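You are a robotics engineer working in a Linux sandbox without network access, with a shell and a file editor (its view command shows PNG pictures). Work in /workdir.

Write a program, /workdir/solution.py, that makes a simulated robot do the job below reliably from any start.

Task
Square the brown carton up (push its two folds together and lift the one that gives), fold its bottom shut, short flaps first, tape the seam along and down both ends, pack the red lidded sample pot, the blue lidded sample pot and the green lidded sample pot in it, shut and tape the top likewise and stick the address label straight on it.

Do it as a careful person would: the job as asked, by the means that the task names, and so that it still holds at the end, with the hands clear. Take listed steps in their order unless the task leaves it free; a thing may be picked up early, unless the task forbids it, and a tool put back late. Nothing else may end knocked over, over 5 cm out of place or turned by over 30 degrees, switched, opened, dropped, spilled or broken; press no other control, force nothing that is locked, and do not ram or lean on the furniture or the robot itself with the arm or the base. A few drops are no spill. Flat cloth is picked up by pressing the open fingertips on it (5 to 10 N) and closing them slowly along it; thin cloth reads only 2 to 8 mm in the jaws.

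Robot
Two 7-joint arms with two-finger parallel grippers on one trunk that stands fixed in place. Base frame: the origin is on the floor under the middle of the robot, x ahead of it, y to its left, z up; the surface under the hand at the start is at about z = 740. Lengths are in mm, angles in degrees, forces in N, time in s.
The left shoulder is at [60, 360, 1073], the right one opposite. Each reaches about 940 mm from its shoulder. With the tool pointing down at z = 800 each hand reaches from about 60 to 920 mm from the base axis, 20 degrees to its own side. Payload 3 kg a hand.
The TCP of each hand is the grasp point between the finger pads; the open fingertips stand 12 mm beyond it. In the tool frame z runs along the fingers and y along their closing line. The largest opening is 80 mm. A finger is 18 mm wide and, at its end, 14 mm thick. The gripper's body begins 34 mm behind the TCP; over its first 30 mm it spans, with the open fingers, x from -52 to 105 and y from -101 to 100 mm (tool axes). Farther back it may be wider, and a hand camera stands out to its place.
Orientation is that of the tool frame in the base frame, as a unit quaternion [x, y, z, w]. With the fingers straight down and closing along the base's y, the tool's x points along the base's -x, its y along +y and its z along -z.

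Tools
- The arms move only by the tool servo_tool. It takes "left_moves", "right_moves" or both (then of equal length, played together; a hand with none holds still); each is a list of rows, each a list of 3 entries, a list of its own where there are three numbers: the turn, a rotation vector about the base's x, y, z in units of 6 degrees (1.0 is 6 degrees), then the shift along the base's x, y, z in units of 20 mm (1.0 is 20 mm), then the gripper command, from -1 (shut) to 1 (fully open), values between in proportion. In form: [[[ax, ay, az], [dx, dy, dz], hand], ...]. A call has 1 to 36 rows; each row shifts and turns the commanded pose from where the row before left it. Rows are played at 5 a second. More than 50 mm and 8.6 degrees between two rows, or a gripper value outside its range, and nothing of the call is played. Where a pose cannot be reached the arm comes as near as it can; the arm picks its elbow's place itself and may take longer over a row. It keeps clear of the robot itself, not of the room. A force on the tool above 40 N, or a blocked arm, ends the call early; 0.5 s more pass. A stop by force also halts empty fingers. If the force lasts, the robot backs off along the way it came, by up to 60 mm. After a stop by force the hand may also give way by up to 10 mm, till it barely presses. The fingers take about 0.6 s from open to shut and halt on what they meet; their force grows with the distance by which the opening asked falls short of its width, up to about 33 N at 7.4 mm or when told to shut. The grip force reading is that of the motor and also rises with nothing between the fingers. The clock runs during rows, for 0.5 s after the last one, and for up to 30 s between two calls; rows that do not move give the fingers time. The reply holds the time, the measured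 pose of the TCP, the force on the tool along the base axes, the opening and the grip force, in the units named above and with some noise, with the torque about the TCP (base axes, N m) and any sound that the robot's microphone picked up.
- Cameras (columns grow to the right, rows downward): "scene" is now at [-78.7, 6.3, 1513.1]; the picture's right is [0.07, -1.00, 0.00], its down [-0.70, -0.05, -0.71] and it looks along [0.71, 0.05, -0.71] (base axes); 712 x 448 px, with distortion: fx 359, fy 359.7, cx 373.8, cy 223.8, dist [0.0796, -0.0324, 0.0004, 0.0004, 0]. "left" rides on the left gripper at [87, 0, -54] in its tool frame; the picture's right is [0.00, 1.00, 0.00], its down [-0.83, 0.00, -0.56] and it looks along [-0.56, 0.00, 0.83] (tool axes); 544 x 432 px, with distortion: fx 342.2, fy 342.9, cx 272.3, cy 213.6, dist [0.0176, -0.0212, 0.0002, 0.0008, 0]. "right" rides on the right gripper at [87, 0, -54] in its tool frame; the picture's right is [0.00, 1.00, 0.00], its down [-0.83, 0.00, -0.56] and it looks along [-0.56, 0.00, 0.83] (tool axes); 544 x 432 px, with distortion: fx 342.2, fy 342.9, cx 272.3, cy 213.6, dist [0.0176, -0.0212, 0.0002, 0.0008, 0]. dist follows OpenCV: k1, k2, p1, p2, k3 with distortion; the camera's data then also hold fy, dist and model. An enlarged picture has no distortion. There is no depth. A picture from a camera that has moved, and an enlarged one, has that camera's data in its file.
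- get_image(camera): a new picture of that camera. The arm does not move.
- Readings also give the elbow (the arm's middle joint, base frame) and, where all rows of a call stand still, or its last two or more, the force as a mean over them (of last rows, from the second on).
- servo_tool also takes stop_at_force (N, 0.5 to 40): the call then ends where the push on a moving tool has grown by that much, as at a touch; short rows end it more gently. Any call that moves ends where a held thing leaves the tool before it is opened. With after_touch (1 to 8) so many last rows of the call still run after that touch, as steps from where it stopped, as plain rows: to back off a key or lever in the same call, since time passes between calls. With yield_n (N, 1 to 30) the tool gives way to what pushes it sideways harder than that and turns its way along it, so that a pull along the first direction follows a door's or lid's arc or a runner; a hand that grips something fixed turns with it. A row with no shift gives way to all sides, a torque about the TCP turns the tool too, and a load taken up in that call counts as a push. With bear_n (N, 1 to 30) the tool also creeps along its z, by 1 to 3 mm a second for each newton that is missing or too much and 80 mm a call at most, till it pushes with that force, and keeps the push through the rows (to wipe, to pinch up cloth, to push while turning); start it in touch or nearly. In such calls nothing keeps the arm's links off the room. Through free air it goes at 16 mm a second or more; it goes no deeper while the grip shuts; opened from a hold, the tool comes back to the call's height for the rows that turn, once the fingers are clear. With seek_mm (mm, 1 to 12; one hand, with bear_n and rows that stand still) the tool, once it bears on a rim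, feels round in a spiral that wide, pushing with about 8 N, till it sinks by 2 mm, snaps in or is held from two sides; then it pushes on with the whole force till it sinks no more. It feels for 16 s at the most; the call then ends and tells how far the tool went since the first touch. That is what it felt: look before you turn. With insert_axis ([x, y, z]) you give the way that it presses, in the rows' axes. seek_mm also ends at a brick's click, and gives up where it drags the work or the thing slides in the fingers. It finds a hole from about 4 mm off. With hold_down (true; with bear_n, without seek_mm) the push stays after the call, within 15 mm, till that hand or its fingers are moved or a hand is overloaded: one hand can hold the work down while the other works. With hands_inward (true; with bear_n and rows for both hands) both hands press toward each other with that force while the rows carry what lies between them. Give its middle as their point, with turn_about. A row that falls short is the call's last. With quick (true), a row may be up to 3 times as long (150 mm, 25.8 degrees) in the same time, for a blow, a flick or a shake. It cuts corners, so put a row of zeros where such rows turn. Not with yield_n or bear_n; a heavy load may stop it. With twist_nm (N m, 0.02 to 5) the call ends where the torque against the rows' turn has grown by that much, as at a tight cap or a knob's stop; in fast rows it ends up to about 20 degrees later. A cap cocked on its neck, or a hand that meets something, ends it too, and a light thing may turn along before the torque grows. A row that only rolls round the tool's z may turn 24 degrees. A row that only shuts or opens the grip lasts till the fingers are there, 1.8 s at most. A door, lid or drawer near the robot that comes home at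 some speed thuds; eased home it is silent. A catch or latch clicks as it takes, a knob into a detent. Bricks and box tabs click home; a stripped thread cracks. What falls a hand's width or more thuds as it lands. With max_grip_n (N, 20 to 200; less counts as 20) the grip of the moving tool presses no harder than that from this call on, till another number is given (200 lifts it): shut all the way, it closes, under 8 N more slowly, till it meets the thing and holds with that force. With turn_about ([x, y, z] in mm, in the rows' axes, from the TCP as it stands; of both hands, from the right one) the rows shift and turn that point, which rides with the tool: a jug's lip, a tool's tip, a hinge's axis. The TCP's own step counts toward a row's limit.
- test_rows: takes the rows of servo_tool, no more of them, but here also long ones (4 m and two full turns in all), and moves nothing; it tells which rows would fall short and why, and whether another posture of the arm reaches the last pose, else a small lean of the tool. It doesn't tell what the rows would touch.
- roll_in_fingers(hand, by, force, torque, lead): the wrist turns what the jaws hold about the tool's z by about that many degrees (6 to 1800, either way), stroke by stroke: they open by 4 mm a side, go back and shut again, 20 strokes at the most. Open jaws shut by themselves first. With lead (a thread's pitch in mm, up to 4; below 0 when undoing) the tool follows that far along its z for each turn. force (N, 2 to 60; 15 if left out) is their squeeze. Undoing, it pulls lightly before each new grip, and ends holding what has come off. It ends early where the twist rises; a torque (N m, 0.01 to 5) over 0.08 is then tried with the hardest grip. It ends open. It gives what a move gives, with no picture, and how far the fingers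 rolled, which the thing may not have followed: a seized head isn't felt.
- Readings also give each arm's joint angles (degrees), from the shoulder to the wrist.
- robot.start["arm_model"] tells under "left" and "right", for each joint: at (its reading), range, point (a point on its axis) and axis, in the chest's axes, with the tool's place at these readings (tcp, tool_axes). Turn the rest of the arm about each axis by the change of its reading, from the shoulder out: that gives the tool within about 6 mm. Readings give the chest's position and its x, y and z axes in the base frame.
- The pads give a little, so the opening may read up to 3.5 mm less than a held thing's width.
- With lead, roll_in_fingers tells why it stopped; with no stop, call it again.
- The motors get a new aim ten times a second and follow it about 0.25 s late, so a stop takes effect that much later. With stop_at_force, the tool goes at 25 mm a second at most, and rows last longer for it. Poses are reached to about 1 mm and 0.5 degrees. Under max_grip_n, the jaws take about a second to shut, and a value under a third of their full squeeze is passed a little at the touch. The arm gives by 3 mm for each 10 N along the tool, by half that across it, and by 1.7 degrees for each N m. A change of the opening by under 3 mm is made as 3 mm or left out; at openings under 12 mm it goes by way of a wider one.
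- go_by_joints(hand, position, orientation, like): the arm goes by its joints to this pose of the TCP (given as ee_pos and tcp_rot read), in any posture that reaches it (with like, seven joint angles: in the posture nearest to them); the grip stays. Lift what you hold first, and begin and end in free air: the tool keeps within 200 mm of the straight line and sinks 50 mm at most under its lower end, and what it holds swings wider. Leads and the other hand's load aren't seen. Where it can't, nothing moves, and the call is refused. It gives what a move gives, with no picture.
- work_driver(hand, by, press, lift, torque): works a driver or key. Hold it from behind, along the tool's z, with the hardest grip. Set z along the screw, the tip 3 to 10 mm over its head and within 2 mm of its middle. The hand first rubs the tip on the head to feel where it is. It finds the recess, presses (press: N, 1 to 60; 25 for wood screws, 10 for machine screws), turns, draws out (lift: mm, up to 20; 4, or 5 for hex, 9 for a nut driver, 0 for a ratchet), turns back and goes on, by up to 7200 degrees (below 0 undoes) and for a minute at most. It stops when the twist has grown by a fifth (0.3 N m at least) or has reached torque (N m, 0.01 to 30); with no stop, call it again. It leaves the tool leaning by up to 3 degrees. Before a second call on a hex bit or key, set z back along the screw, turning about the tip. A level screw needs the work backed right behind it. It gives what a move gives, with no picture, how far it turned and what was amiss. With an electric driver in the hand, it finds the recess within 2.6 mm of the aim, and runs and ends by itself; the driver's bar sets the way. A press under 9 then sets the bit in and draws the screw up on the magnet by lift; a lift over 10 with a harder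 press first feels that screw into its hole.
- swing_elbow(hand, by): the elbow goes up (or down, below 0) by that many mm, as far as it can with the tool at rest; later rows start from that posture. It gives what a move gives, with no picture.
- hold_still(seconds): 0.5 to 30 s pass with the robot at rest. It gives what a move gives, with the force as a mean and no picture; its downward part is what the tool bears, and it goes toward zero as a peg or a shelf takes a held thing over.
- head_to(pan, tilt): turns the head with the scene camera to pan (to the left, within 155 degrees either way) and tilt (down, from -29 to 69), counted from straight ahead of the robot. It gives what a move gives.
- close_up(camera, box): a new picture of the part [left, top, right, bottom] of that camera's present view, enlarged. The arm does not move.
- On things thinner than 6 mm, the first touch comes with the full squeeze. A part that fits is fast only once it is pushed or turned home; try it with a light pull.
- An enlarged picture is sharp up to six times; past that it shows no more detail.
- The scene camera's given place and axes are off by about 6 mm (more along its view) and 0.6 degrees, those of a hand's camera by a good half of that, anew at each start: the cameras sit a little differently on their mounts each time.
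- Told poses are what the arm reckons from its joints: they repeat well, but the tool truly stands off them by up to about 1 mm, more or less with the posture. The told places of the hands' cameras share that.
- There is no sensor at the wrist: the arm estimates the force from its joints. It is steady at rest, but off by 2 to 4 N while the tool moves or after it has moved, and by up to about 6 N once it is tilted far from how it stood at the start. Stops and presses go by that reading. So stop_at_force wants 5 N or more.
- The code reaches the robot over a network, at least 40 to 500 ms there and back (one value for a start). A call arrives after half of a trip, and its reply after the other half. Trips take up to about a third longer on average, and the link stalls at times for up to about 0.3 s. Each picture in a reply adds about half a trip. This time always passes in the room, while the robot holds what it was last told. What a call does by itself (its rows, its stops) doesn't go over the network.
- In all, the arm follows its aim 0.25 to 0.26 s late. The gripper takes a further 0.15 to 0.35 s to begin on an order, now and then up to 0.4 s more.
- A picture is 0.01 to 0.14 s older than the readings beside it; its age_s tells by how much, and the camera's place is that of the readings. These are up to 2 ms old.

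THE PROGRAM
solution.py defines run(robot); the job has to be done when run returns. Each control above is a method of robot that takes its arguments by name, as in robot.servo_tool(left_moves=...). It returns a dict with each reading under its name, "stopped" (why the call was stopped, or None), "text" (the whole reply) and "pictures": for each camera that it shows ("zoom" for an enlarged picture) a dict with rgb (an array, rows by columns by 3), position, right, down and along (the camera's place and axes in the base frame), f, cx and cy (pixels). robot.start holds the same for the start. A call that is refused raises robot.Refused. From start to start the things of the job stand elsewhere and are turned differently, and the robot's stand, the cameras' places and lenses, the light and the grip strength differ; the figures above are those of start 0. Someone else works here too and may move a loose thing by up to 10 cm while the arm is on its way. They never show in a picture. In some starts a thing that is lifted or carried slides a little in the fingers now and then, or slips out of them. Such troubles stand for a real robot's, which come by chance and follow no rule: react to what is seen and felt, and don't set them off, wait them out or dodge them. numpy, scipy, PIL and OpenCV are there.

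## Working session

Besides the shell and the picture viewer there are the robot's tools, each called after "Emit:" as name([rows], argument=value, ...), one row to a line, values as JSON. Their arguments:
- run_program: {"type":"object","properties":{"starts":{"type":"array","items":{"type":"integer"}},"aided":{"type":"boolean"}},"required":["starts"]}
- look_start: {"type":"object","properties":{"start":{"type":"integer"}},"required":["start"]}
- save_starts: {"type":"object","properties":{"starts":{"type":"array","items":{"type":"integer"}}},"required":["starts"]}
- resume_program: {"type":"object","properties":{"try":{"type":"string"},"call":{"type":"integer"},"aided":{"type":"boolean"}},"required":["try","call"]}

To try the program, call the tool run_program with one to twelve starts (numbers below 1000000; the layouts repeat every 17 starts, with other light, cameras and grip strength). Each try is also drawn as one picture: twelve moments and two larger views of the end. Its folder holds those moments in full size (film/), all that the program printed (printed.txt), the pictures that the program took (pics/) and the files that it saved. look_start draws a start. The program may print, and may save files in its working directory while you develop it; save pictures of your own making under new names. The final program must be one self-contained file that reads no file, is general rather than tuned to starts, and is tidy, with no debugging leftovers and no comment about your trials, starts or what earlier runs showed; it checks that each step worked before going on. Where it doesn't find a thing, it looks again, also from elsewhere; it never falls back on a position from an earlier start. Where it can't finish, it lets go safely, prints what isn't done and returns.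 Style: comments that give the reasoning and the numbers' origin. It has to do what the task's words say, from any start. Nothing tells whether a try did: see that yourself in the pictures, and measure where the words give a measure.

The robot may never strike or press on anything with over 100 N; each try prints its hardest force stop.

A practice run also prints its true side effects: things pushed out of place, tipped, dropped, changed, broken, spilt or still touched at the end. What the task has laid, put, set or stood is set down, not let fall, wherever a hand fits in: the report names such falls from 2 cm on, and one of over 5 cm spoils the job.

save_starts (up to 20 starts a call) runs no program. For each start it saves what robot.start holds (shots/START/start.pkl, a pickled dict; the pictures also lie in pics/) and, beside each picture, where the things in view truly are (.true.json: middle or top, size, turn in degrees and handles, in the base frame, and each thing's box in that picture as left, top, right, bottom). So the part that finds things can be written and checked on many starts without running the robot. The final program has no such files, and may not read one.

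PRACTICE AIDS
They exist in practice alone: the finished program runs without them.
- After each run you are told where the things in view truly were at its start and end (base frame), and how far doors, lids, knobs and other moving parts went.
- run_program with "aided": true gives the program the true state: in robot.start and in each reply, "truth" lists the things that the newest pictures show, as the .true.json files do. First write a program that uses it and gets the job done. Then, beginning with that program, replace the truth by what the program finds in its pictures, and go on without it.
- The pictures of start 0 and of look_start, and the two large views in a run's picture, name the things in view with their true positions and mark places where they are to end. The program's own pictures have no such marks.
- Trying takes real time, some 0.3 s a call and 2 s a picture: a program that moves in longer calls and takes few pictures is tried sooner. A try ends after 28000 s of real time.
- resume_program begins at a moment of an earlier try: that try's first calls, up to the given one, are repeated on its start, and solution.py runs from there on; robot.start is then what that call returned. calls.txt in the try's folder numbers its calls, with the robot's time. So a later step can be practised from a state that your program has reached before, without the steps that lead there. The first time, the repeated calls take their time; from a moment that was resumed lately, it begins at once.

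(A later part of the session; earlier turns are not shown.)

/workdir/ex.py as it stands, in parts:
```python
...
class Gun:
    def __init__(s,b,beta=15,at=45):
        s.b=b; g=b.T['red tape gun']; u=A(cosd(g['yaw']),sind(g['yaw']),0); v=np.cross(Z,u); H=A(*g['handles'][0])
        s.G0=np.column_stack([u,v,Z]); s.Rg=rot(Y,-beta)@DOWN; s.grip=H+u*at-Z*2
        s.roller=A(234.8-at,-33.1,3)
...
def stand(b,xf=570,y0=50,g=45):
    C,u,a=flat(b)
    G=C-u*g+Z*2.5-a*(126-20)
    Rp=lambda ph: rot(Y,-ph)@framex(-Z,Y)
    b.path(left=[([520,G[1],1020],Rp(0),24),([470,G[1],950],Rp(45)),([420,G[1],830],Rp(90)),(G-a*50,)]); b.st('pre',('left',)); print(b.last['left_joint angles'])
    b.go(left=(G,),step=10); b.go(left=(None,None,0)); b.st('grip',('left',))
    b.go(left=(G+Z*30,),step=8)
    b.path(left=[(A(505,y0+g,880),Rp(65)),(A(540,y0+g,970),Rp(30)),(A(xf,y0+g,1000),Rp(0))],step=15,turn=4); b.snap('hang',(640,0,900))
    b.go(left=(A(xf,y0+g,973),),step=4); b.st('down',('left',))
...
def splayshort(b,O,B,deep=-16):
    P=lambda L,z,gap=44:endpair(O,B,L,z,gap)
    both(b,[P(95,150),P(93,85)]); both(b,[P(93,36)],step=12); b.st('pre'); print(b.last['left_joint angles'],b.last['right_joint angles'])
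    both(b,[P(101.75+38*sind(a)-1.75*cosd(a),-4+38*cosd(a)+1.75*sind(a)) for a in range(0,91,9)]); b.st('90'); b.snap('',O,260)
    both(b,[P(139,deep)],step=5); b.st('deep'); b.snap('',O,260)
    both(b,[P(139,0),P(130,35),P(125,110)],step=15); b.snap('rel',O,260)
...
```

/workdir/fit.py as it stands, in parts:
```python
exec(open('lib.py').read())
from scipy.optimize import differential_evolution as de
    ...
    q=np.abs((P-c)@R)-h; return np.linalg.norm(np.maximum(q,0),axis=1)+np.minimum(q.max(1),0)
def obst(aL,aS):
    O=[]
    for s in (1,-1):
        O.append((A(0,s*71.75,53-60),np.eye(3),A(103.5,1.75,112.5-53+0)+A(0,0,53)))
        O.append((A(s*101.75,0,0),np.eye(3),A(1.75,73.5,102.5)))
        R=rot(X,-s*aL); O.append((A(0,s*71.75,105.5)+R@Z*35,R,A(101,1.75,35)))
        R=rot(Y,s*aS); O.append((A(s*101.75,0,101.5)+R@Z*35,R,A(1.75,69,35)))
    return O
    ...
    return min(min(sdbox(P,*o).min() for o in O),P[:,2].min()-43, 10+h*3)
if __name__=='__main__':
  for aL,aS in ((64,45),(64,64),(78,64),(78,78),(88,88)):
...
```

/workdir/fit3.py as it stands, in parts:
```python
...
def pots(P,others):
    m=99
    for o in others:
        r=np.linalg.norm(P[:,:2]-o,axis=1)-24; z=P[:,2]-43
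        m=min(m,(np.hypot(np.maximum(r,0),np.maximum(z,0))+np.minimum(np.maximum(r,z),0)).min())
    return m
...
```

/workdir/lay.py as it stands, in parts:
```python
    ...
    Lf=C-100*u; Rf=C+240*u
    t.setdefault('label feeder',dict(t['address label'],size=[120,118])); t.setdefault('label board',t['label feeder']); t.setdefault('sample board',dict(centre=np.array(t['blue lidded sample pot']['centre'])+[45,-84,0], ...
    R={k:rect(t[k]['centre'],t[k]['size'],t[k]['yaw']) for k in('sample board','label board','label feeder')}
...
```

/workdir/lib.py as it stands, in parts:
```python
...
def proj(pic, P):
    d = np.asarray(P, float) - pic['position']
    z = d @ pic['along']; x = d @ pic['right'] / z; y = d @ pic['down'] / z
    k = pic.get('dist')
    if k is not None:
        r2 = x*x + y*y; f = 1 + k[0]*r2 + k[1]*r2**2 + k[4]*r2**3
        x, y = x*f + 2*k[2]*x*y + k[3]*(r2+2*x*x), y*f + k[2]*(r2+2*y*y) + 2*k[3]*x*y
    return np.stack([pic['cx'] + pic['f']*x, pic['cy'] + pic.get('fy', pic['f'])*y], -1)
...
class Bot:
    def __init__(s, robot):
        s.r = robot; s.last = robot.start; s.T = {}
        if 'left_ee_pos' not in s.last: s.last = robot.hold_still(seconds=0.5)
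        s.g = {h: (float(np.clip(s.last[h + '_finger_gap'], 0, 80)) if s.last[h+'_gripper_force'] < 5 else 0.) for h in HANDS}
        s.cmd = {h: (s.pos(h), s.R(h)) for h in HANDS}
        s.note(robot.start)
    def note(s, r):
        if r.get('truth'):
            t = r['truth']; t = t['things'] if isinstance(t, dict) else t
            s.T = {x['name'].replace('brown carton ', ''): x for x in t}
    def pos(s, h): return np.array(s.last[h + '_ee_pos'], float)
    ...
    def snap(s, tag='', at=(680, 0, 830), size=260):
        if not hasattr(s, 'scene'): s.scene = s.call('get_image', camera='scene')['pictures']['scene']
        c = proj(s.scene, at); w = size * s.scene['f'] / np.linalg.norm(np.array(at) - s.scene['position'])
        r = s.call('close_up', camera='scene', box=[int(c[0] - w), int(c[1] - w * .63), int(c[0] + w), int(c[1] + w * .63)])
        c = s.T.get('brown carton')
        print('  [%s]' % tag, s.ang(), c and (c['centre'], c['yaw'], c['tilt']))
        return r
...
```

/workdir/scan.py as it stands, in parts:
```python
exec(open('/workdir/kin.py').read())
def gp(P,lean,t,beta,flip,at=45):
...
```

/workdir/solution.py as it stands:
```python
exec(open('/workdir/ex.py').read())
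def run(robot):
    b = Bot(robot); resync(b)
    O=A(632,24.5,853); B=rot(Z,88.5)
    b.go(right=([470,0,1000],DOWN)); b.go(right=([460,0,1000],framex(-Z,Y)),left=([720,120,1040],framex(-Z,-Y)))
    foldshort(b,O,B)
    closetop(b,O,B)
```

```bash
mkdir -p /workdir/src && cd /workdir/src && cat > a_base.py <<'E'
"""Squares a flat carton, tapes its bottom, packs three pots, tapes its top and labels it.

Lengths are in mm, angles in degrees, forces in N.
"""
from collections import namedtuple
from dataclasses import dataclass, replace

import cv2
import numpy as np
from scipy.spatial.transform import Rotation

X, Y, Z = np.eye(3)
SIDE = {'left': 1, 'right': -1}      # sign of y on each hand's own side

TABLE = 740.0
BOARD_TOP = TABLE + 8

# The carton, as measured: inside length and width, card thickness, flap height, and the distance
# of the flaps' creases from the middle of the walls (the short flaps fold in under the long ones).
LENGTH, WIDTH, CARD, FLAP = 200.0, 140.0, 3.5, 70.0
LONG_CREASE, SHORT_CREASE = 56.0, 52.0
HALF_L, HALF_W = (LENGTH + CARD) / 2, (WIDTH + CARD) / 2      # from the axis to the creases
FLAT_LEFT, FLAT_RIGHT = -101.0, 241.0     # the flat carton's folds, from the middle of its lower wall

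POT_RADIUS, POT_HEIGHT = 24.0, 43.0
POT_TOP = BOARD_TOP + POT_HEIGHT + 0.5
HANDLE_Z = BOARD_TOP + 29                 # middle of the tape gun's handle where it lies
FEEDER_TOP = BOARD_TOP + 75
LABEL_LENGTH, LABEL_WIDTH = 100.0, 76.0

# The gripper: the fingertips stand TIP beyond the TCP and are 2 * FINGER wide and THICK thick.
TIP, FINGER, THICK = 12.5, 9.0, 14.0
CAMERA_AT = np.array([87.0, 0, -54])


class Failed(Exception):
    """A step did not go as planned."""


# ---------------------------------------------------------------------------------------- geometry

def vec(*values):
    return np.array(values, float)


def unit(v):
    return np.asarray(v, float) / np.linalg.norm(v)


def cosd(angle):
    return np.cos(np.radians(angle))


def sind(angle):
    return np.sin(np.radians(angle))


def rot(axis, angle):
    return Rotation.from_rotvec(np.radians(angle) * axis).as_matrix()


def turn_of(R):
    """Rotation vector in degrees."""
    return np.degrees(Rotation.from_matrix(R).as_rotvec())


def nearest(angle, wanted, period):
    """The angle, changed by whole periods to lie as near as it can to the wanted one."""
    return wanted + (angle - wanted + period / 2) % period - period / 2


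def steps(first, last, step):
    return np.linspace(first, last, max(2, int(np.ceil(abs(last - first) / step)) + 1))


def down(camera):
    """Fingers straight down, with the hand camera (the tool's x) on the given level side."""
    return np.column_stack([camera, np.cross(-Z, camera), -Z])


def leaning(side, angle, camera):
    """As down(), with the wrist leaning to the left (side 1) or right (side -1)."""
    return rot(X, -side * angle) @ down(camera)


DOWN = down(-X)

# A waypoint of the TCP; what is left out stays as it was.
Pose = namedtuple('Pose', 'p R gap', defaults=(None, None, None))


class Frame:
    """Axes that stand on the table, turned by yaw about the vertical."""

    def __init__(self, origin, yaw):
        self.origin, self.R = np.asarray(origin, float), rot(Z, yaw)

    def point(self, x, y, z):
        return self.origin + self.R @ vec(x, y, z)

    def tips(self, at, R, gap, x=0.0, y=0.0):
        """The pose that brings the point (x, y) of the fingertips' plane to a place in this frame."""
        R = self.R @ R
        return Pose(self.point(*at) - R @ vec(x, y, TIP), R, gap)


def shifted(pose, by):
    return pose._replace(p=pose.p + by)


# -------------------------------------------------------------------------------------------- arms

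class Arms:
    """Moves the hands through waypoints and keeps track of what they were last told."""

    def __init__(self, robot):
        self.robot = robot
        self.read = robot.start
        self.sounds = []
        self.aim = {hand: Pose(self.place(hand), self.attitude(hand), 80.0) for hand in SIDE}

    def place(self, hand):
        return np.array(self.read[hand + '_ee_pos'], float)

    def attitude(self, hand):
        return Rotation.from_quat(self.read[hand + '_tcp_rot']).as_matrix()

    def force(self, hand):
        return np.array(self.read[hand + '_force'], float)

    def gap(self, hand):
        return self.read[hand + '_finger_gap']

    def call(self, tool, **arguments):
        self.read = getattr(self.robot, tool)(**arguments)
        for line in self.read['text'].split('\n'):
            if line.startswith('heard:'):
                self.sounds += [sound.strip() for sound in line[6:].split(',')]
        return self.read

    def adopt(self, hand):
        """Takes the measured pose for the commanded one, as the robot does after a stop."""
        self.aim[hand] = Pose(self.place(hand), self.attitude(hand), self.aim[hand].gap)

    def move(self, step=40, turn=8, may_stop=False, **arguments):
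        """Plays left= and/or right= (a Pose or a list of them) in rows of at most step mm and turn
        degrees. Returns whether the robot stopped early, which is an error unless may_stop is set."""
        paths = {hand: arguments.pop(hand) for hand in SIDE if hand in arguments}
        paths = {hand: [path] if isinstance(path, Pose) else path for hand, path in paths.items()}
        aim, rows = dict(self.aim), {hand: [] for hand in paths}
        for index in range(max(map(len, paths.values()))):
            goals = {}
            for hand, path in paths.items():
                given = path[index] if index < len(path) else Pose()
                goals[hand] = Pose(*(old if new is None else new for old, new in zip(aim[hand], given)))
            count = max(self._rows_needed(aim[hand], goals[hand], step, turn) for hand in paths)
            for hand in paths:
                rows[hand] += self._rows(aim[hand], goals[hand], count)
            aim.update(goals)
        for first in range(0, max(map(len, rows.values())), 36):
            batch = {hand + '_moves': rows[hand][first:first + 36] for hand in paths}
            reply = self.call('servo_tool', **batch, **arguments)
            short = 'short by' in reply['text']
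            if reply['stopped'] or short:
                for hand in paths:
                    self.aim[hand] = aim[hand]
                    self.adopt(hand)
                if short or not may_stop:
                    raise Failed(reply['stopped'] or 'a pose was out of reach')
                return True
        self.aim = aim
        return False

    def both(self, pose, values, **arguments):
        """Moves both hands through pose(side, value) for each of the values."""
        paths = {hand: [pose(side, *np.atleast_1d(value)) for value in values] for hand, side in SIDE.items()}
        return self.move(**paths, **arguments)

    def nudge(self, hand, by, **arguments):
        return self.move(**{hand: shifted(self.aim[hand], by)}, **arguments)

    @staticmethod
    def _rows_needed(start, goal, step, turn):
        angle = np.linalg.norm(turn_of(goal.R @ DOWN.T) - turn_of(start.R @ DOWN.T))
        return max(1, int(np.ceil(max(np.linalg.norm(goal.p - start.p) / step, angle / turn) - 1e-6)))

    @staticmethod
    def _rows(start, goal, count):
        # Attitudes are blended as turns away from DOWN, so the wrist always rolls through the middle
        # of its range and never the other way round into its stop.
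        turns = np.linspace(turn_of(start.R @ DOWN.T), turn_of(goal.R @ DOWN.T), count + 1)
        attitudes = Rotation.from_rotvec(np.radians(turns))
        turns = np.degrees((attitudes[1:] * attitudes[:-1].inv()).as_rotvec())
        shift = (goal.p - start.p) / count
        return [[(turn / 6).tolist(), (shift / 20).tolist(), goal.gap / 40 - 1] for turn in turns]


E
cat > b_eyes.py <<'E'
@dataclass
class Carton:
    """Where the carton is and how it is folded."""
    rests_on: str        # 'side' (a long wall), 'flaps' (bottom up), 'end' (a short wall) or 'bottom'
    x: float             # middle of the face that it rests on
    y: float
    yaw: float           # heading of its length; on end, of its axis
    shear: float = 90.0  # angle between its long and short walls, 2 when flat
    flaps: tuple = (0.0, 0.0, 0.0, 0.0)   # upper flaps at +x, -x, +y, -y: 0 upright, 90 shut


class Eyes:
    def __init__(self, robot):
        self.robot = robot


E
cat > c_job.py <<'E'
# --------------------------------------------------------------------------------------------- job

PARK = {'left': Pose(vec(560, 380, 1080), DOWN), 'right': Pose(vec(560, -330, 1080), DOWN)}
STATION_X = 605.0
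SQUARING_X = 575.0
CREASE_Z = {'flaps': TABLE + FLAP + 2 * LONG_CREASE, 'bottom': TABLE + 1 + 2 * LONG_CREASE}
POT_SLOTS = {'red': (42, -38, -17.5, -22, 20), 'blue': (51, 17, 33, -20.5, 16), 'green': (-48, 0, -28, 17, 19)}


def view_pose(target, heading, tilt, distance):
    """The pose whose camera looks at the target along a heading, tilt degrees off the vertical."""
    R = rot(Z, heading) @ rot(Y, 27 - tilt) @ DOWN
    return Pose(target - R @ (CAMERA_AT + distance * vec(-sind(27), 0, cosd(27))), R, 80.0)


class Job:
    def __init__(self, robot):
        self.arms, self.eyes = Arms(robot), Eyes(robot)
        self.carton = self.label = self.board_edge = self.gun = self.station = None

    def plan(self):
        return [('find the things', self.survey),
                ('slide the carton clear', self.slide_flat),
                ('square the carton', self.push_folds),
                ('set the folds', self.overfold),
                ('stand the carton bottom up', self.stand_up),
                ('fold the short bottom flaps', self.crease_short_flaps),
                ('turn the carton', self.turn_lengthwise),
                ('fold the long bottom flaps', self.close_bottom),
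                ('tape the bottom', self.tape),
                ('turn the carton over', self.turn_over),
                ('open the top flaps', self.splay),
                ('pack the pots', self.pack),
                ('fold the short top flaps', self.fold_short_flaps),
                ('fold the long top flaps', self.close_top),
                ('tape the top', self.tape),
                ('stick the label', self.stick_label)]

    # ---- getting about and looking

    def park(self, *hands):
        """Takes hands up and out to their own sides, and only there turns them back."""
        arms, hands = self.arms, hands or tuple(SIDE)
        paths = {}
        for hand in hands:
            p = arms.aim[hand].p
            up = vec(min(p[0], 720), p[1] + 30 * SIDE[hand], max(p[2], 1050))
            out = vec(PARK[hand].p[0], (up[1] + PARK[hand].p[1]) / 2, max(up[2], 1080))
            paths[hand] = [Pose(up), Pose(out), PARK[hand]]
        arms.move(**paths)
        for hand in hands:
            if abs(arms.read[hand + '_joint angles'][2]) > 30:
                arms.call('swing_elbow', hand=hand, by=300)
            if np.linalg.norm(arms.place(hand) - arms.aim[hand].p) > 2.5:
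                arms.adopt(hand)

    def look(self, guess, hands=tuple(SIDE)):
        """Finds the carton from both sides, starting from a guess."""
        if guess.rests_on == 'side':
            along = (LENGTH + WIDTH * cosd(guess.shear)) / 2 - 100
            target = Frame((guess.x, guess.y, TABLE), guess.yaw).point(along, 0, WIDTH * sind(guess.shear) / 2)
        else:
            target = vec(guess.x, guess.y, CREASE_Z.get(guess.rests_on, 900) - 20)
        self.arms.move(**{hand: view_pose(target, -55 * SIDE[hand], 40, 410) for hand in hands})
        self.carton = self.eyes.carton(guess, hands, target)
        return self.carton

    def lying_frame(self):
        return Frame((self.carton.x, self.carton.y, TABLE), self.carton.yaw)

    def top_frame(self):
        """Level with the upper long creases, x ahead and y to the left along the carton's sides."""
        carton = self.carton
        return Frame((carton.x, carton.y, CREASE_Z[carton.rests_on]), nearest(carton.yaw, 0, 90))

    def survey(self):
        arms, eyes = self.arms, self.eyes
        self.park()
        self.carton, self.label, self.board_edge, pots, self.gun = eyes.overview()
        middle = self.lying_frame().point(70, 0, 8)
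        for heading, tilt, distance in ((0, 27, 330), (50, 40, 420), (95, 35, 380)):
            for hand, side in SIDE.items():
                pass
            arms.move(**{hand: view_pose(middle + side * (140 if heading == 0 else 0) * Y, -heading * side, tilt, distance)
                         for hand, side in SIDE.items()})
            eyes.collect(tuple(SIDE), middle)
        self.station = vec(STATION_X, self.board_edge + 197)
        self.look(self.carton)

    # ---- squaring

    def slide_flat(self):
        arms, start = self.arms, self.carton
        goal = replace(start, x=SQUARING_X, y=self.board_edge + 28 + FLAT_RIGHT, yaw=-90.0)

        def press(side, part, height):
            x, y, yaw = (a + (b - a) * part for a, b in
                         ((start.x, goal.x), (start.y, goal.y), (start.yaw, goal.yaw)))
            along = -60 if side > 0 else 200
            return Frame((x, y, TABLE), yaw).tips((along, 0, height + (side < 0)), down(side * X), 0)

        arms.both(press, [(0, 200), (0, 25)])
        arms.both(press, [(0, 4)], step=5)
        arms.both(press, [(1, 4)], step=8, turn=2)
        arms.both(press, [(1, 40), (1, 250)])
        self.look(goal)

    def push_folds(self):
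        arms, frame = self.arms, self.lying_frame()
        near, gap, top = -28, 16, 82

        def slide(angle):
            return np.interp(angle, [20, 75], [0, 40])

        def squeeze(angle):
            return np.interp(angle, [2, 5, 10, 20, 30], [14, 14, 9, 4, 2])

        def left(angle, off=0.0, up=0.0):
            lean = np.interp(angle, [10, 30, 40, 82], [-15, 0, 0, 28])
            z = 0.5 + 2 * FINGER * max(0, sind(lean))
            x = FLAT_LEFT + squeeze(angle) + slide(angle) - CARD * sind(angle)
            x += z / np.tan(np.radians(max(angle, 40))) * (angle > 30)
            return frame.tips((x - off, near, z + up), rot(Y, -lean) @ down(-X), gap, x=-FINGER)

        def right(angle, off=0.0, up=0.0):
            lean = np.interp(angle, [10, 25], [10, 0])
            x = FLAT_RIGHT - squeeze(angle) + slide(angle) + WIDTH * (cosd(angle) - 1) + CARD * sind(angle)
            z = 1.2 + WIDTH * (sind(angle) - sind(2))
            return frame.tips((x + off, near, z + up), rot(Y, -lean) @ down(-X), gap, x=FINGER)

        clear = squeeze(2) + 5
        arms.move(left=[left(2, clear, 250), left(2, clear, 20)], right=[right(2, clear, 250), right(2, clear, 20)])
        arms.move(left=left(2, clear), right=right(2, clear), step=5)
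        arms.move(left=left(2), right=right(2), step=3)
        angles = np.r_[steps(2, 10, 0.7)[1:], steps(10, top, 3)[1:]]
        arms.move(left=[left(a) for a in angles], right=[right(a) for a in angles])
        arms.move(right=[right(a, slide(top) - slide(a) + (top - a) * 0.15) for a in steps(top - 4, 34, 4)])
        arms.move(left=left(top, 15, 10), right=right(34, 50, 25), step=10)
        arms.move(left=left(top, 15, 250), right=right(34, 50, 180))
        self.look(replace(self.carton, y=self.carton.y - 37, shear=33.0))

    def overfold(self):
        arms, frame, rest = self.arms, self.lying_frame(), self.carton.shear
        top = 136

        def slide(angle):
            return np.interp(angle, [rest, 66], [0, 70]) - LENGTH / 2

        def backstop(angle, off=0.0, up=0.0):
            lean = np.interp(angle, [40, 72], [0, 30])
            z = 4 + 2 * FINGER * sind(lean)
            x = slide(angle) + (z - CARD) / np.tan(np.radians(angle)) - CARD / sind(angle) + 1.5
            x -= off + 1.4 * max(0, angle - 83)
            return frame.tips((x, -28, z + up), rot(Y, -lean) @ down(-X), 16, x=-FINGER)

        def corner(angle, press, off=0.0):
            tilt = np.degrees(np.arcsin((CARD + 25 * sind(angle) + CARD * cosd(angle)) / 80))
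            x = LENGTH + WIDTH * cosd(angle) + CARD * sind(angle)
            z = CARD + WIDTH * sind(angle) - CARD * cosd(angle)
            x -= min(25 * cosd(angle), 25 * sind(angle) * np.tan(np.radians(tilt))) + 4
            z -= 25 * sind(angle) + press
            return frame.tips((x + slide(angle) + off, 0, z), rot(Y, tilt) @ down(-Y), 80, y=-40)

        def press(angle):
            return np.interp(angle, [72, 84, 100, 125], [-4, 13, 11, 2])

        arms.move(left=backstop(rest, 12, 250), right=corner(rest, -150, 12))
        arms.move(left=backstop(rest, 12, 40), right=corner(rest, -40, 12))
        arms.move(left=backstop(rest, 12), right=corner(rest, -3, 12), step=12)
        angles = np.r_[steps(rest, 70, 3), steps(72, 96, 2)]
        arms.move(left=[backstop(a) for a in angles], right=[corner(a, press(a)) for a in angles])
        arms.move(left=[backstop(96, 25, 10), backstop(96, 50, 260)], step=20)
        arms.move(right=[corner(a, press(a)) for a in steps(96, top, 2.4)])
        arms.move(right=[corner(a, 0) for a in steps(top, 90, 3.5)])
        arms.move(right=corner(90, -30, 15), step=8)
        arms.move(right=corner(90, -130, 80))
        self.look(replace(self.carton, y=self.carton.y - 64, shear=78.0))

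    # ---- turning the carton about

    def tumble(self, start, yaw, goal, half, offset, pitch, lift, sag=0.0):
        """Clamps the carton between both hands and sets it down a quarter turn forward."""
        arms = self.arms

        def clamp(side, part, out, up=0.0, across=0.0):
            centre = start + (goal - start) * part
            centre[2] = np.interp(part, [0, .15, .4, .7, 1], [start[2], start[2] + 50, lift, lift, goal[2] + 25])
            pitched = rot(Y, np.interp(part, [.08, .92], [0, 90]))
            at = pitched @ vec(offset[0], 0, offset[1]) + vec(0, side * (half + out) + across, up)
            R = pitched @ rot(Y, pitch) @ leaning(side, 50, -side * Y)
            return Frame(centre, yaw * (1 - part)).tips(at, R, 50, x=FINGER)

        arms.both(clamp, [(0, 70, 170, sag), (0, 35, 60, sag)])
        arms.both(clamp, [(0, 15, 0, sag)], step=20)
        arms.both(clamp, [(0, -4)], step=4)
        arms.both(clamp, [(part, -4) for part in steps(0, 1, 1 / 24)[1:]])
        arms.both(clamp, [(1, -4, -25), (1, 15, -25)], step=5)
        arms.both(clamp, [(1, 30, 40), (1, 70, 160)])

    def stand_up(self):
        carton = self.carton
        start = vec(carton.x, carton.y, TABLE + WIDTH / 2 + CARD)
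        goal = vec(*self.station, TABLE + FLAP + LONG_CREASE)
        self.tumble(start, carton.yaw + 90, goal, LENGTH / 2 + CARD, (0, 20), -45, 905,
                    sag=-90 / np.tan(np.radians(carton.shear)))
        self.look(Carton('flaps', *self.station, 90.0))

    def turn_over(self):
        carton, half = self.carton, WIDTH / 2 + CARD
        on_end = vec(self.station[0] + 45, self.station[1], TABLE + LENGTH / 2 + CARD)
        self.tumble(vec(carton.x, carton.y, CREASE_Z['flaps'] - LONG_CREASE), carton.yaw, on_end,
                    half, (0, 0), -45, 925)
        carton = self.look(Carton('end', *on_end[:2], 0.0))
        upright = vec(*self.station, CREASE_Z['bottom'] - LONG_CREASE + 1)
        self.tumble(vec(carton.x, carton.y, on_end[2]), carton.yaw, upright, half, (-30, 35), -55, 925)
        self.look(Carton('bottom', *self.station, 0.0))

    def turn_lengthwise(self):
        arms, start = self.arms, self.top_frame()
        yaw = nearest(self.carton.yaw, 0, 90)
        goal = vec(*self.station, start.origin[2])

        def hold(part, gap, up=0.0):
            frame = Frame(start.origin + (goal - start.origin) * part, yaw + (90 - yaw) * part)
            return frame.tips((-HALF_W, 0, 45 + up), down(Y), gap)

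        self.park('left')
        arms.move(right=[hold(0, 40, 110), hold(0, 40, 40)])
        arms.move(right=hold(0, 40), step=15)
        arms.move(right=Pose(gap=0))
        arms.move(right=[hold(part, 0) for part in steps(0, 1, 0.05)])
        arms.move(right=Pose(gap=40))
        arms.move(right=hold(1, 40, 90), step=20)
        self.look(Carton('flaps', *self.station, 0.0, flaps=(90, 90, 0, 0)))

    # ---- flaps

    def crease_short_flaps(self):
        arms, frame = self.arms, self.top_frame()
        crease = SHORT_CREASE - LONG_CREASE

        def pose(side, inward, z):
            return frame.tips((-8, side * (HALF_L - inward), crease + z), DOWN, 80)

        arms.move(**{hand: pose(side, -110, 140) for hand, side in SIDE.items()})
        arms.both(pose, [(-75, 45)])
        arms.both(pose, [(41 * sind(a) - 55, 41 * cosd(a) + 1) for a in steps(0, 88, 8)])
        arms.both(pose, [(-14, -22), (-24, -41), (-38, -42)], step=5)
        arms.both(pose, [(-24, -41), (-14, -22), (-16, 10), (-25, 95)], step=12)
        arms.both(pose, [(-70, 150)])
        self.look(replace(self.carton, flaps=(90, 90, 0, 0)))

    @staticmethod
    def long_flap(frame, side, angle, along=0.0, off=0.0, up=0.0):
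        """The pose that holds a long flap at an angle, pushing on its outer face."""
        lean = np.interp(angle, [-25, 20, 70], [0, 40, 50])
        on_edge = np.interp(angle, [-20, 0], [1, 0])
        reach = np.interp(angle, [-20, 0, 20, 90], [FLAP, 54, 52, 48])
        y = HALF_W - reach * sind(angle) + CARD / 2 * cosd(angle)
        z = reach * cosd(angle) + CARD / 2 * sind(angle) - 15 * on_edge
        corner = np.interp(angle - lean, [-15, 15], [-FINGER, FINGER])
        return frame.tips((along, side * (y + off), z + up), leaning(side, lean, side * Y), 50, x=corner)

    def hold_seam(self, frame):
        """The left hand takes over both long flaps at the near end, while the right one holds its own down."""
        arms = self.arms

        def pose(y, z, gap):
            return frame.tips((-70, y, z + CARD / 2), rot(Y, -30) @ DOWN, gap, x=FINGER)

        arms.move(left=[self.long_flap(frame, 1, a) for a in (70, 50, 30)] + [self.long_flap(frame, 1, 20, 0, 40, 50)])
        arms.move(left=[shifted(pose(190, 130, 80), vec(30, 0, 0)), pose(35, 110, 80)])
        arms.move(left=pose(35, 58, 80), step=20)
        arms.move(left=[pose(5, 38, 80), pose(0, 22, 60), pose(0, 5, 50), pose(0, -8, 50)], step=6)
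        arms.move(right=self.long_flap(frame, -1, 90, 62, 40, 60), step=15)
        arms.nudge('right', vec(-30, -80, 80))

    def close_bottom(self):
        arms, frame = self.arms, self.top_frame()

        def pose(side, angle, off=0.0, up=0.0):
            return self.long_flap(frame, side, angle, 0 if side > 0 else 30, off, up)

        arms.both(pose, [(0, 70, 130), (0, 30, 20)])
        arms.both(pose, [(0, 15)], step=15)
        arms.both(pose, steps(0, 90, 5))
        arms.move(right=[self.long_flap(frame, -1, 90, 62, 0, 0), self.long_flap(frame, -1, 90, 62, 0, -5)], step=8)
        self.hold_seam(frame)
        self.look(replace(self.carton, flaps=(90, 90, 90, 90)), ('right',))

    def splay(self):
        arms, frame = self.arms, self.top_frame()

        def long(side, angle, off=0.0, up=0.0):
            y = HALF_W + 52 * sind(angle) - CARD / 2 * cosd(angle)
            z = 52 * cosd(angle) + CARD / 2 * sind(angle)
            corner = np.interp(angle, [125, 155], [-FINGER, FINGER])
            return frame.tips((0, side * (y + off), z + up), leaning(side, 50, -side * Y), 50, x=corner)

        arms.both(long, [(0, 60, 110), (0, 20, 70), (0, -18, 30)])
        arms.both(long, [(0, -20, 0)], step=10)
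        arms.both(long, steps(0, 126, 6))
        arms.both(long, list(steps(120, 40, 10)) + [(30, 30, 50)])

        def short(side, length, z):
            return self.end_pose(frame, side, length, z + FINGER * sind(20), 44, 20)

        crease = SHORT_CREASE - LONG_CREASE
        arms.both(short, [(93, 150), (93, 85)])
        arms.both(short, [(93, 36)], step=12)
        arms.both(short, [(HALF_L + 38 * sind(a) - CARD / 2 * cosd(a), crease + 38 * cosd(a) + CARD / 2 * sind(a))
                          for a in steps(0, 90, 9)])
        arms.both(short, [(139, -16)], step=5)
        arms.both(short, [(139, 0), (130, 35), (115, 130)], step=15)
        self.park()
        self.look(replace(self.carton, flaps=(-54, -54, -64, -64)))

    @staticmethod
    def end_pose(frame, side, length, z, gap, lean):
        """The left hand at the far end or the right one at the near end, its inner pad at that length."""
        return frame.tips((side * (length + gap / 2), 0, z), leaning(side, lean, -side * Y), gap)

    def fold_short_flaps(self):
        arms, frame = self.arms, self.top_frame()
        crease, start = SHORT_CREASE - LONG_CREASE, min(self.carton.flaps[:2])

        def pose(side, length, z, gap=0, lean=12):
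            return self.end_pose(frame, side, length + THICK, z + FINGER * sind(lean), gap, lean)

        def rim(side, angle, off=0.0, up=0.0):
            return pose(side, HALF_L - FLAP * sind(angle) + 3 + off, crease + FLAP * cosd(angle) - 15 + up,
                        0, np.interp(angle, [-50, 0], [28, 15]))

        arms.move(**{hand: shifted(rim(side, start, -20, 130), side * 130 * Y) for hand, side in SIDE.items()})
        arms.both(rim, [(start, -10, 90), (start, 8, 35)])
        arms.both(rim, [(start, 8)], step=15)
        arms.both(rim, steps(start, 0, 5))
        arms.both(pose, [(HALF_L - 50 * sind(a), crease + np.interp(a, [0, 45], [54, 41]) * cosd(a) + 1, a / 88 * 80)
                         for a in steps(0, 88, 8)])
        arms.both(pose, [(62, crease - 25, 80)], step=5)
        arms.both(pose, [(62, 10, 80), (75, 110, 80)], step=12)
        self.park()
        self.look(replace(self.carton, flaps=(55, 55) + tuple(self.carton.flaps[2:])))

    def close_top(self):
        arms, frame = self.arms, self.top_frame()
        left_start, right_start = self.carton.flaps[2:]

        def keep(z, y=-48):
            return frame.tips((0, y, z + SHORT_CREASE - LONG_CREASE + CARD / 2), leaning(-1, 12, -Y), 80, x=FINGER)

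        def flap(side, angle, off=0.0, up=0.0):
            return self.long_flap(frame, side, angle, -30 if side > 0 else 62, off, up)

        arms.move(left=flap(1, left_start, 50, 190), right=keep(200, -130))
        arms.move(left=flap(1, left_start, 10, 40), right=keep(60))
        arms.move(left=flap(1, left_start, 10), right=keep(-4), step=6)
        arms.move(left=[flap(1, a) for a in steps(left_start, 90, 5)] + [flap(1, 90, 0, -6)])
        arms.move(right=[keep(30, -58), keep(90, -110), flap(-1, right_start, 10, 60), flap(-1, right_start, 10)], step=20)
        arms.move(right=[flap(-1, a) for a in steps(right_start, 90, 5)] + [flap(-1, 90, 0, -5)])
        self.hold_seam(frame)
        self.look(replace(self.carton, flaps=(90, 90, 90, 90)), ('right',))

    # ---- tape

    def tape(self):
        arms, frame = self.arms, self.top_frame()
        grip_at = 58.0
        roller = vec(234.8 - grip_at, -33.1, 2.5)
        self.park('right')
        for _ in range(2):
            rest = Frame((*self.gun[:2], HANDLE_Z - 2), self.gun[2])
            grip = Pose(rest.point(grip_at, 0, 0), rest.R @ DOWN)
            arms.move(right=Pose(grip.p + 130 * Z, grip.R, 60))
            self.gun = self.eyes.gun(self.gun)
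        arms.move(right=grip, step=15)
        arms.move(right=Pose(gap=0))
        arms.move(right=shifted(grip, 170 * Z), step=20)

        def pose(x, z, lean):
            G = frame.R @ rot(-Y, lean) @ np.column_stack([-Z, X, -Y])
            return Pose(frame.point(x, 0, z + CARD / 2) - G @ roller, G @ DOWN)

        def roll(*points, step=5):
            arms.move(right=[pose(*point) for point in points], step=step, turn=4)
            self.log_roller(frame, roller, points[-1])

        above = pose(120, 45, -15)
        arms.move(right=[Pose(vec(650, grip.p[1] + 60, above.p[2])), shifted(above, -130 * Y), above])
        roll((132, 10, -22), (130, -55, -22), step=20)
        roll((118, -55, -22))
        roll((110, -55, -22), step=3)
        roll((110, -35, -22))
        roll((110, -8, -22))
        roll((110, 2, -22), (108, 8, -22), (102, 12, -20), (95, 11, -18))
        roll((85, 9.5, -15), (30, 9.5, -10))
        self.hold_side(frame)
        roll((-50, 9.5, 0), (-90, 9.5, 0), (-100, 11, 0))
        roll((-112, 13, 0), (-122, 6, 20), (-124, -10, 50))
        roll((-113, -12, 52))
        roll((-110, -30, 52))
        roll((-109, -62, 52))
        roll((-130, -55, 35), (-150, -10, 20), (-140, 50, 0), step=10)
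        arms.move(left=[shifted(arms.aim['left'], vec(0, 20, 40))], step=15)
        self.park('left')
        arms.move(right=[shifted(arms.aim['right'], vec(60, -130, 0)), shifted(grip, 250 * Z), shifted(grip, 30 * Z)])
        arms.move(right=shifted(grip, -5 * Z), step=4, stop_at_force=6, may_stop=True)
        arms.move(right=Pose(gap=60))
        arms.move(right=shifted(grip, 150 * Z), step=20)
        self.park('right')
        self.look(self.carton)

    def log_roller(self, *arguments):
        pass

    def hold_side(self, frame):
        arms = self.arms

        def pose(off, z):
            return frame.tips((0, 52 + off, z + CARD / 2), leaning(1, 45, Y), 80, x=FINGER)

        start = arms.aim['left']
        arms.move(left=shifted(start, 40 * Z), step=10)
        arms.move(left=[shifted(start, vec(0, 160, 80)), pose(70, 50), pose(0, 12)])
        arms.move(left=pose(0, -8), step=6)

    # ---- pots

    def pack(self):
        self.park('left')
        for colour in POT_SLOTS:
            self.pack_pot(colour)
        self.park('right')
        self.look(self.carton)

    def pack_pot(self, colour):
        arms, frame = self.arms, self.top_frame()
        x, y, heading, tilt, lean = POT_SLOTS[colour]
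        depth, drop = 11, 7
        R = leaning(1, lean, -Y)
        place = self.eyes.pots()[colour]
        for _ in range(2):
            grip = Pose(vec(*place, POT_TOP - depth + TIP), R, 58)
            arms.move(right=[shifted(grip, 220 * Z), shifted(grip, 110 * Z)][_:])
            place = self.eyes.pot(colour, place)
        arms.move(right=shifted(grip, 30 * Z))
        arms.move(right=grip, step=10)
        arms.move(right=Pose(gap=0))
        arms.move(right=Pose(vec(*place, 980)), step=25)
        tilted = rot(Z, heading) @ rot(Y, tilt)
        base = vec(x, y, drop + POT_RADIUS * abs(sind(tilt))) + rot(Z, heading) @ X * np.sign(tilt) * POT_RADIUS * (1 - cosd(tilt))
        at = frame.point(*(base + tilted @ Z * (POT_HEIGHT + TIP - depth))) + Z * (TABLE + 7.5 - frame.origin[2])
        arms.move(right=Pose(vec(*at[:2], 980), frame.R @ tilted @ R))
        arms.move(right=Pose(at + 25 * Z), step=20)
        arms.move(right=Pose(at), step=5)
        arms.move(right=Pose(gap=60))
        arms.move(right=Pose(vec(*at[:2], 990)), step=20)

    # ---- label

    def stick_label(self):
        self.park()


def run(robot):
    job = Job(robot)
    for name, step in job.plan():
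        step()
E
```

```text
(no output)
```

```bash
cd /workdir/src && cat > dev.py <<'E'

# ======================= development harness =======================
import pickle, os, json, traceback, time as _time
np.set_printoptions(precision=1, suppress=True, linewidth=200)
CFG = json.load(open('/workdir/cfg.json'))
class Proxy:
    def __init__(s, robot, n):
        s.r, s.n, s.start, s.T, s.shots, s.Refused = robot, n, robot.start, {}, [], robot.Refused
    def __getattr__(s, name):
        if name.startswith('__'): raise AttributeError(name)
        f = getattr(s.r, name)
        def call(**k):
            r = f(**k); s.n += 1
            if r.get('stopped'): print('   STOP', s.n, r['stopped'][:110])
            if 'short by' in r['text']: print('   SHORT', s.n, [l[-120:] for l in r['text'].split('\n') if 'short by' in l], r['left_joint angles'], r['right_joint angles'])
            if r.get('truth'):
                t = r['truth']; t = t['things'] if isinstance(t, dict) else t
                s.T.update({x['name'].replace('brown carton ', ''): x for x in t})
            for cam in r.get('pictures') or {}: s.shots.append('%03d_%s' % (s.n, cam))
            if 'left_force' in r:
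                for h in SIDE: s.fmax[h] = max(s.fmax[h], np.linalg.norm(r[h + '_force']))
            return r
        return call
def true_carton(T, guess):
    c = T['brown carton']
    if guess.rests_on == 'side':
        w = T.get('left wall') or T.get('right wall')
        yaw = c['yaw']
        if 'left wall' in T and 'right wall' in T:
            d = vec(*T['right wall']['centre']) - T['left wall']['centre']; yaw = np.degrees(np.arctan2(d[1], d[0]))
        return Carton('side', c['centre'][0], c['centre'][1], yaw, w['now'] if w else 180 - T['back wall']['now'])
    def pairs(a, b):
        out = [(vec(*T[a + ' %s flap' % e]['pivot']), vec(*T[b + ' %s flap' % e]['pivot'])) for e in ('top', 'bottom') if a + ' %s flap' % e in T and b + ' %s flap' % e in T]
        wa = 'brown carton' if a == 'front' else a + ' wall'
        if wa in T and b + ' wall' in T: out.append((vec(*T[wa]['centre']), vec(*T[b + ' wall']['centre'])))
        return np.array(out).reshape(-1, 2, 3)
    L, W = pairs('left', 'right'), pairs('front', 'back')
    if guess.rests_on == 'end':
        m = (vec(*c['centre']) + T['back wall']['centre']) / 2 if 'back wall' in T else (vec(*T['left wall']['centre']) + T['right wall']['centre']) / 2
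        ax = [T[k]['axis'] for k in T if k.startswith(('left ', 'right ')) and 'flap' in k][0]
        return Carton('end', m[0], m[1], nearest(np.degrees(np.arctan2(ax[1], ax[0])) - 90, 0, 180))
    m = np.concatenate([L, W]).mean((0, 1))
    ang = lambda d: np.degrees(np.arctan2(d[1], d[0]))
    yaw = nearest(ang((L[:, 1] - L[:, 0]).mean(0)), guess.yaw, 180)
    shear = nearest(ang((W[:, 1] - W[:, 0]).mean(0)) - yaw, 90, 180) if len(W) else 90.
    fl = list(guess.flaps); R = rot(Z, yaw)
    for k, t in T.items():
        if 'flap' in k and t['pivot'][2] > 830:
            d = R.T @ (vec(*t['pivot']) - m)
            fl[(0 if d[0] > 0 else 1) if abs(d[0]) > abs(d[1]) else (2 if d[1] > 0 else 3)] = t['now']
    return Carton(guess.rests_on, m[0], m[1], yaw, shear, tuple(fl))
def show(c): return '%s (%.1f %.1f) yaw %.1f sh %.1f fl %s' % (c.rests_on, c.x, c.y, c.yaw, c.shear, np.round(c.flaps))
LOOKS = []
class TruthEyes(Eyes):
    def grab(s, kind, hands, target=None, size=230, **extra):
        r = s.robot; r.T = {}; r.shots = []
        for h in hands: r.get_image(camera=h)
        if target is not None:
            pic = r.get_image(camera='scene')['pictures']['scene']
            d = target - pic['position']; z = d @ pic['along']
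            c = vec(pic['cx'] + pic['f'] * (d @ pic['right']) / z, pic['cy'] + pic['f'] * (d @ pic['down']) / z); w = size * pic['f'] / z
            r.close_up(camera='scene', box=[int(c[0] - w), int(c[1] - w * .75), int(c[0] + w), int(c[1] + w * .75)])
        LOOKS.append(dict(kind=kind, stage=STAGE[0], shots=r.shots, T=r.T, **extra)); pickle.dump(LOOKS, open('looks.pkl', 'wb'))
        return r.T
    def overview(s):
        T = s.grab('overview', tuple(SIDE), vec(690, 0, 760), 480)
        l, b, g = T['address label'], T['sample board'], T['red tape gun']
        edge = b['centre'][1] + 115 / cosd(b['yaw'] + 90) + (600 - b['centre'][0]) * np.tan(np.radians(b['yaw'] + 90))
        return true_carton(T, Carton('side', 0, 0, 0)), vec(*l['centre'][:2], l['yaw'] + 90), edge, s._pots(T), vec(*g['handles'][0][:2], g['yaw'])
    def _pots(s, T): return {c: vec(*T[c + ' lidded sample pot']['centre'][:2]) for c in POT_SLOTS if c + ' lidded sample pot' in T}
    def collect(s, hands, target): s.grab('collect', hands)
    def carton(s, guess, hands, target):
        T = s.grab('carton', hands, target, guess=guess.__dict__); c = true_carton(T, guess); LOOKS[-1]['true'] = c.__dict__; pickle.dump(LOOKS, open('looks.pkl', 'wb'))
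        print('   carton', show(c), 'tilt', T['brown carton']['tilt']); return c
    def gun(s, guess):
        g = s.grab('gun', ('right',))['red tape gun']; d = vec(*g['centre']) - g['handles'][0]
        return vec(*g['handles'][0][:2], g['yaw'])
    def pots(s): return s._pots(s.grab('pots', (), vec(680, -200, 770)))
    def pot(s, colour, guess): return s._pots(s.grab('pot', ('right',), colour=colour))[colour]
STAGE = ['']
def log_roller(job, frame, roller, point):
    a = job.arms; r = frame.R.T @ (a.place('right') + a.attitude('right') @ DOWN.T @ roller - frame.origin) - vec(0, 0, CARD / 2)
    print('   roll', point, r, 'F', frame.R.T @ a.force('right'), 'g', a.gap('right'), 'L', a.force('left'), a.sounds, np.round(a.read['right_joint angles']).astype(int) if CFG.get('joints') else ''); a.sounds = []
Job.log_roller = log_roller
def run(robot):
    st = pickle.load(open(CFG['state'], 'rb')) if CFG.get('state') else None
    p = Proxy(robot, st['n'] if st else 0); p.fmax = {h: 0 for h in SIDE}
    if st and 'left_ee_pos' not in p.start: p.start = st['read']
    job = Job(p)
    if CFG.get('truth'): job.eyes = TruthEyes(p)
    if st:
        job.arms.aim = {h: Pose(*v) for h, v in st['aim'].items()}
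        job.__dict__.update(st['job']); job.carton = Carton(**job.carton); job.eyes.__dict__.update(st['eyes'])
    for i, (name, step) in enumerate(job.plan()):
        if st and i < st['i']: continue
        if i >= CFG.get('stop', 99): break
        if i:
            d = {k: v for k, v in job.__dict__.items() if k not in ('arms', 'eyes')}; d['carton'] = job.carton.__dict__
            pickle.dump(dict(i=i, n=p.n, job=d, aim={h: tuple(v) for h, v in job.arms.aim.items()}, read={k: v for k, v in job.arms.read.items() if k not in ('pictures', 'truth')},
                             eyes={k: v for k, v in job.eyes.__dict__.items() if k != 'robot'}), open('state%02d.pkl' % i, 'wb'))
        STAGE[0] = name; p.fmax = {h: 0 for h in SIDE}
        print('%d %s [call %d t%.0f]' % (i, name, p.n, job.arms.read.get('time', 0)))
        try: step()
        except Exception as e:
            print('FAILED', traceback.format_exc(limit=-3)[-700:] if not isinstance(e, Failed) else (e, [f.lineno for f in traceback.extract_tb(e.__traceback__)][1:]))
            p.get_image(camera='scene'); p.close_up(camera='scene', box=[280, 110, 520, 290]); return
        print('   fmax %.0f %.0f' % tuple(p.fmax.values()), job.arms.sounds or ''); job.arms.sounds = []
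E
cat > /workdir/mk <<'E'
#!/bin/bash
# mk [truth] [stop=N] [from RUN STAGE] | final
cd /workdir
python3 - "$@" <<'P'
import sys,json,glob,pickle
a=sys.argv[1:]; cfg={}
src=''.join(open('src/'+f).read() for f in ('a_base.py','b_eyes.py','c_job.py'))
if 'final' not in a: src+=open('src/dev.py').read()
for i,x in enumerate(a):
    if x in('truth','joints'): cfg[x]=1
    if '=' in x: k,v=x.split('='); cfg[k]=float(v)
    if x=='from':
        d=glob.glob('runs/%03d_*'%int(a[i+1]))[0]; cfg['state']='/workdir/%s/state%02d.pkl'%(d,int(a[i+2]))
        print('resume',d[5:],'call',pickle.load(open(cfg['state'],'rb'))['n'])
json.dump(cfg,open('cfg.json','w')); open('solution.py','w').write(src); compile(src,'s','exec')
P
E
chmod +x /workdir/mk
cat > /workdir/dry.py <<'E'
# offline dry run: clearance to the room, between the hands, and IK margins
import sys,json,pickle,numpy as np
K={}; exec(open('/workdir/kin.py').read(),K)
exec(open('/workdir/fit.py').read().split("def obst")[0],K)
exec(open('/workdir/lay.py').read().split("if __name__")[0].replace("exec(open('lib.py').read())",""),K)
exec(''.join(open('/workdir/src/'+f).read() for f in ('a_base.py','b_eyes.py','c_job.py')))
boxpts,sdbox=K['boxpts'],K['sdbox']; H=K['H'][::2]
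def cloud(gap):
    F=np.vstack([boxpts(-9,9,gap/2,gap/2+14,-4,12.5,6),boxpts(-9,9,gap/2,gap/2+26,-34,-20,7)]); return np.vstack([F,F*vec(1,-1,1),H])
HB=[(vec(0,0,-69),vec(24,101,35)),(vec(-43,0,-62),vec(9,15,18)),(vec(88,0,-64),vec(17,14,16)),(vec(0,0,-170),vec(40,40,65))]
class Fake:
    Refused=Exception
    def __init__(s,i):
        s.start=pickle.load(open(f'/workdir/shots/{i}/start.pkl','rb')); s.log=[]; s.stage=''
        s.P={h:[vec(*s.start[h+'_ee_pos']),Rotation.from_quat(s.start[h+'_tcp_rot']).as_matrix(),80.] for h in SIDE}; s.held={h:0 for h in SIDE}
    def reply(s):
        r=dict(stopped=None,text='',time=0)
        for h in SIDE: r.update({h+'_ee_pos':s.P[h][0],h+'_tcp_rot':Rotation.from_matrix(s.P[h][1]).as_quat(),h+'_force':[0,0,0],h+'_finger_gap':s.P[h][2],h+'_joint angles':[0]*7})
        return r
    def servo_tool(s,**k):
        rows={h:k[h+'_moves'] for h in SIDE if h+'_moves' in k}
        import traceback; line=[f.lineno for f in traceback.extract_stack() if f.name not in('move','both','call','nudge','servo_tool','roll')][-1]
        for j in range(len(next(iter(rows.values())))):
            for h in rows:
                t,d,g=rows[h][j]; assert np.linalg.norm(t)*6<8.6 and np.linalg.norm(d)*20<50 and abs(g)<=1
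                s.P[h]=[s.P[h][0]+vec(*d)*20,Rotation.from_rotvec(np.radians(vec(*t)*6)).as_matrix()@s.P[h][1],(g+1)*40]
            s.log.append((s.stage,line,{h:tuple(s.P[h]) for h in SIDE}))
        return s.reply()
    def __getattr__(s,n): return lambda **k:s.reply()
def layout(i):
    T=K['truth'](i)
    if 'sample board' not in T:
        T['sample board']=dict(centre=[699,-322,745],size=[230,320,8],yaw=-89); T['red tape gun']=dict(centre=[692,-362,777],size=[307,125,58],yaw=1,handles=[[599,-381,777]])
    L=T['address label']; u=rot(Z,L['yaw']+90)@X
    T.setdefault('label feeder',dict(centre=vec(*L['centre'])+u*33,size=[120,118],yaw=L['yaw'])); T.setdefault('label board',dict(centre=vec(*L['centre'])+u*17,size=[150,180],yaw=L['yaw']))
    return T
class FakeEyes:
    def __init__(s,T): s.T=T
    def overview(s):
        T=s.T; l,b,g,c=T['address label'],T['sample board'],T['red tape gun'],T['brown carton']
        edge=b['centre'][1]+115/cosd(b['yaw']+90)+(600-b['centre'][0])*np.tan(np.radians(b['yaw']+90))
        return Carton('side',*c['centre'][:2],c['yaw'],2.),vec(*l['centre'][:2],l['yaw']+90),edge,s.pots(),vec(*g['handles'][0][:2],g['yaw'])
    def pots(s): return {c:vec(*s.T[c+' lidded sample pot']['centre'][:2]) for c in POT_SLOTS}
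    def collect(s,*a): pass
    def __getattr__(s,n): return lambda *a,**k:(a[1] if n=='pot' else a[0])
def dry(i):
    T=layout(i); f=Fake(i); job=Job(f); job.eyes=FakeEyes(T)
    for n,(name,step) in enumerate(job.plan()):
        f.stage=n; step()
    return T,f.log
def clearance(T,log):
    B=lambda t,z0,z1:(vec(*t['centre'][:2],(z0+z1)/2),rot(Z,t['yaw']),vec(t['size'][0]/2,t['size'][1]/2,(z1-z0)/2))
    obs={'lb':B(T['label board'],700,748),'sb':B(T['sample board'],700,748),'fd':B(T['label feeder'],700,823),'la':B(T['address label'],820,826),'gun':B(T['red tape gun'],700,807),'card':(vec(1000,0,800),np.eye(3),vec(160,400,200))}
    pots={c[0]:vec(*T[c+' lidded sample pot']['centre'][:2]) for c in POT_SLOTS}
    out={}
    for st,line,P in log:
        for h in SIDE:
            p,R,g=P[h]
            if p[2]>1010: continue
            C=p+cloud(g)@R.T; d={k:sdbox(C,*o).min() for k,o in obs.items() if not(k=='gun' and st in(8,14)) and not (st==15 and k in('la',))}
            if st<11: d.update({k:np.maximum(np.linalg.norm(C[:,:2]-q,axis=1)-24,C[:,2]-791.5).min() for k,q in pots.items()})
            k=min(d,key=d.get)
            if d[k]<out.get((st,h[0]),(12,))[0]: out[st,h[0]]=(d[k],k,line)
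    return out
def hands(log):
    out={}
    for st,line,P in log:
        (p,R,g),(q,S,g2)=P['left'],P['right']
        if np.linalg.norm(p-q)>330: continue
        C=(p+np.vstack([cloud(g),boxpts(-30,30,-30,30,-230,-130,20)])@R.T-q)@S; d=min(sdbox(C,c,np.eye(3),h).min() for c,h in HB)
        if d<out.get(line,(45,))[0]: out[line]=(d,st)
    return out
def reach(log,stages=None):
    out={}; 
    for h in SIDE:
        q=K['HOME'][h]; last=None; lo,hi=K['LIM'][h].T
        for st,line,P in log:
            p,R,g=P[h]
            if last is not None and np.linalg.norm(p-last[0])<12 and np.linalg.norm(turn_of(R@last[1].T))<4: continue
            if stages and st not in stages: continue
            if np.linalg.norm(p-PARK[h].p)<1: q=K['HOME'][h]
            q,e,ea=K['ik'](h,p,R,q,12 if last is not None else 60); last=(p,R); m=np.minimum(q-lo,hi-q)
            w=np.linalg.norm(p-R[:,2]*210-vec(60,360*SIDE[h],1073))
            o=out.setdefault((st,h[0],line),[0,99,0,0]); o[0]=max(o[0],e,ea); o[3]=max(o[3],w)
            if m.min()<o[1]: o[1],o[2]=m.min(),m.argmin()+1
    return {k:v for k,v in out.items() if v[0]>2 or v[1]<6 or v[3]>785}
if __name__=='__main__':
    for i in map(int,sys.argv[2:]):
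        T,log=dry(i)
        if 'c' in sys.argv[1]: print(i,' '.join('%d%s:%.0f%s@%d'%(*k,*v) for k,v in clearance(T,log).items()),flush=True)
        if 'h' in sys.argv[1]: print(i,'hands',' '.join('%d@%d:%.0f'%(v[1],k,v[0]) for k,v in hands(log).items()))
        if 'r' in sys.argv[1]: print(i,'reach',' '.join('%d%s@%d:e%.0f,m%.0f(j%d),w%.0f'%(*k,*v) for k,v in reach(log).items()),flush=True)
E
cd /workdir; ./mk truth; time python3 dry.py chr 0
```

```text
0 2r:6sb@346 2l:7la@351 3r:11r@382 4l:5fd@410 8r:9sb@621 10l:-28card@524 11r:-2card@657 12l:-49card@548 14r:-86card@603
0 hands 5@460:30 5@461:30 5@462:30 13@486:30 13@487:15 13@488:31 10@522:28 10@523:28 10@524:42 12@550:36 12@551:-2 12@553:13 12@554:30 13@571:30 13@572:33
0 reach 2r@345:e2,m1(j7),w546 6r@441:e8,m1(j7),w630 6r@442:e4,m1(j7),w605 8r@603:e0,m26(j7),w787 12r@263:e2,m1(j7),w560 14r@603:e0,m26(j2),w794
real	0m5.274s
user	0m5.287s
sys	0m0.080s
```

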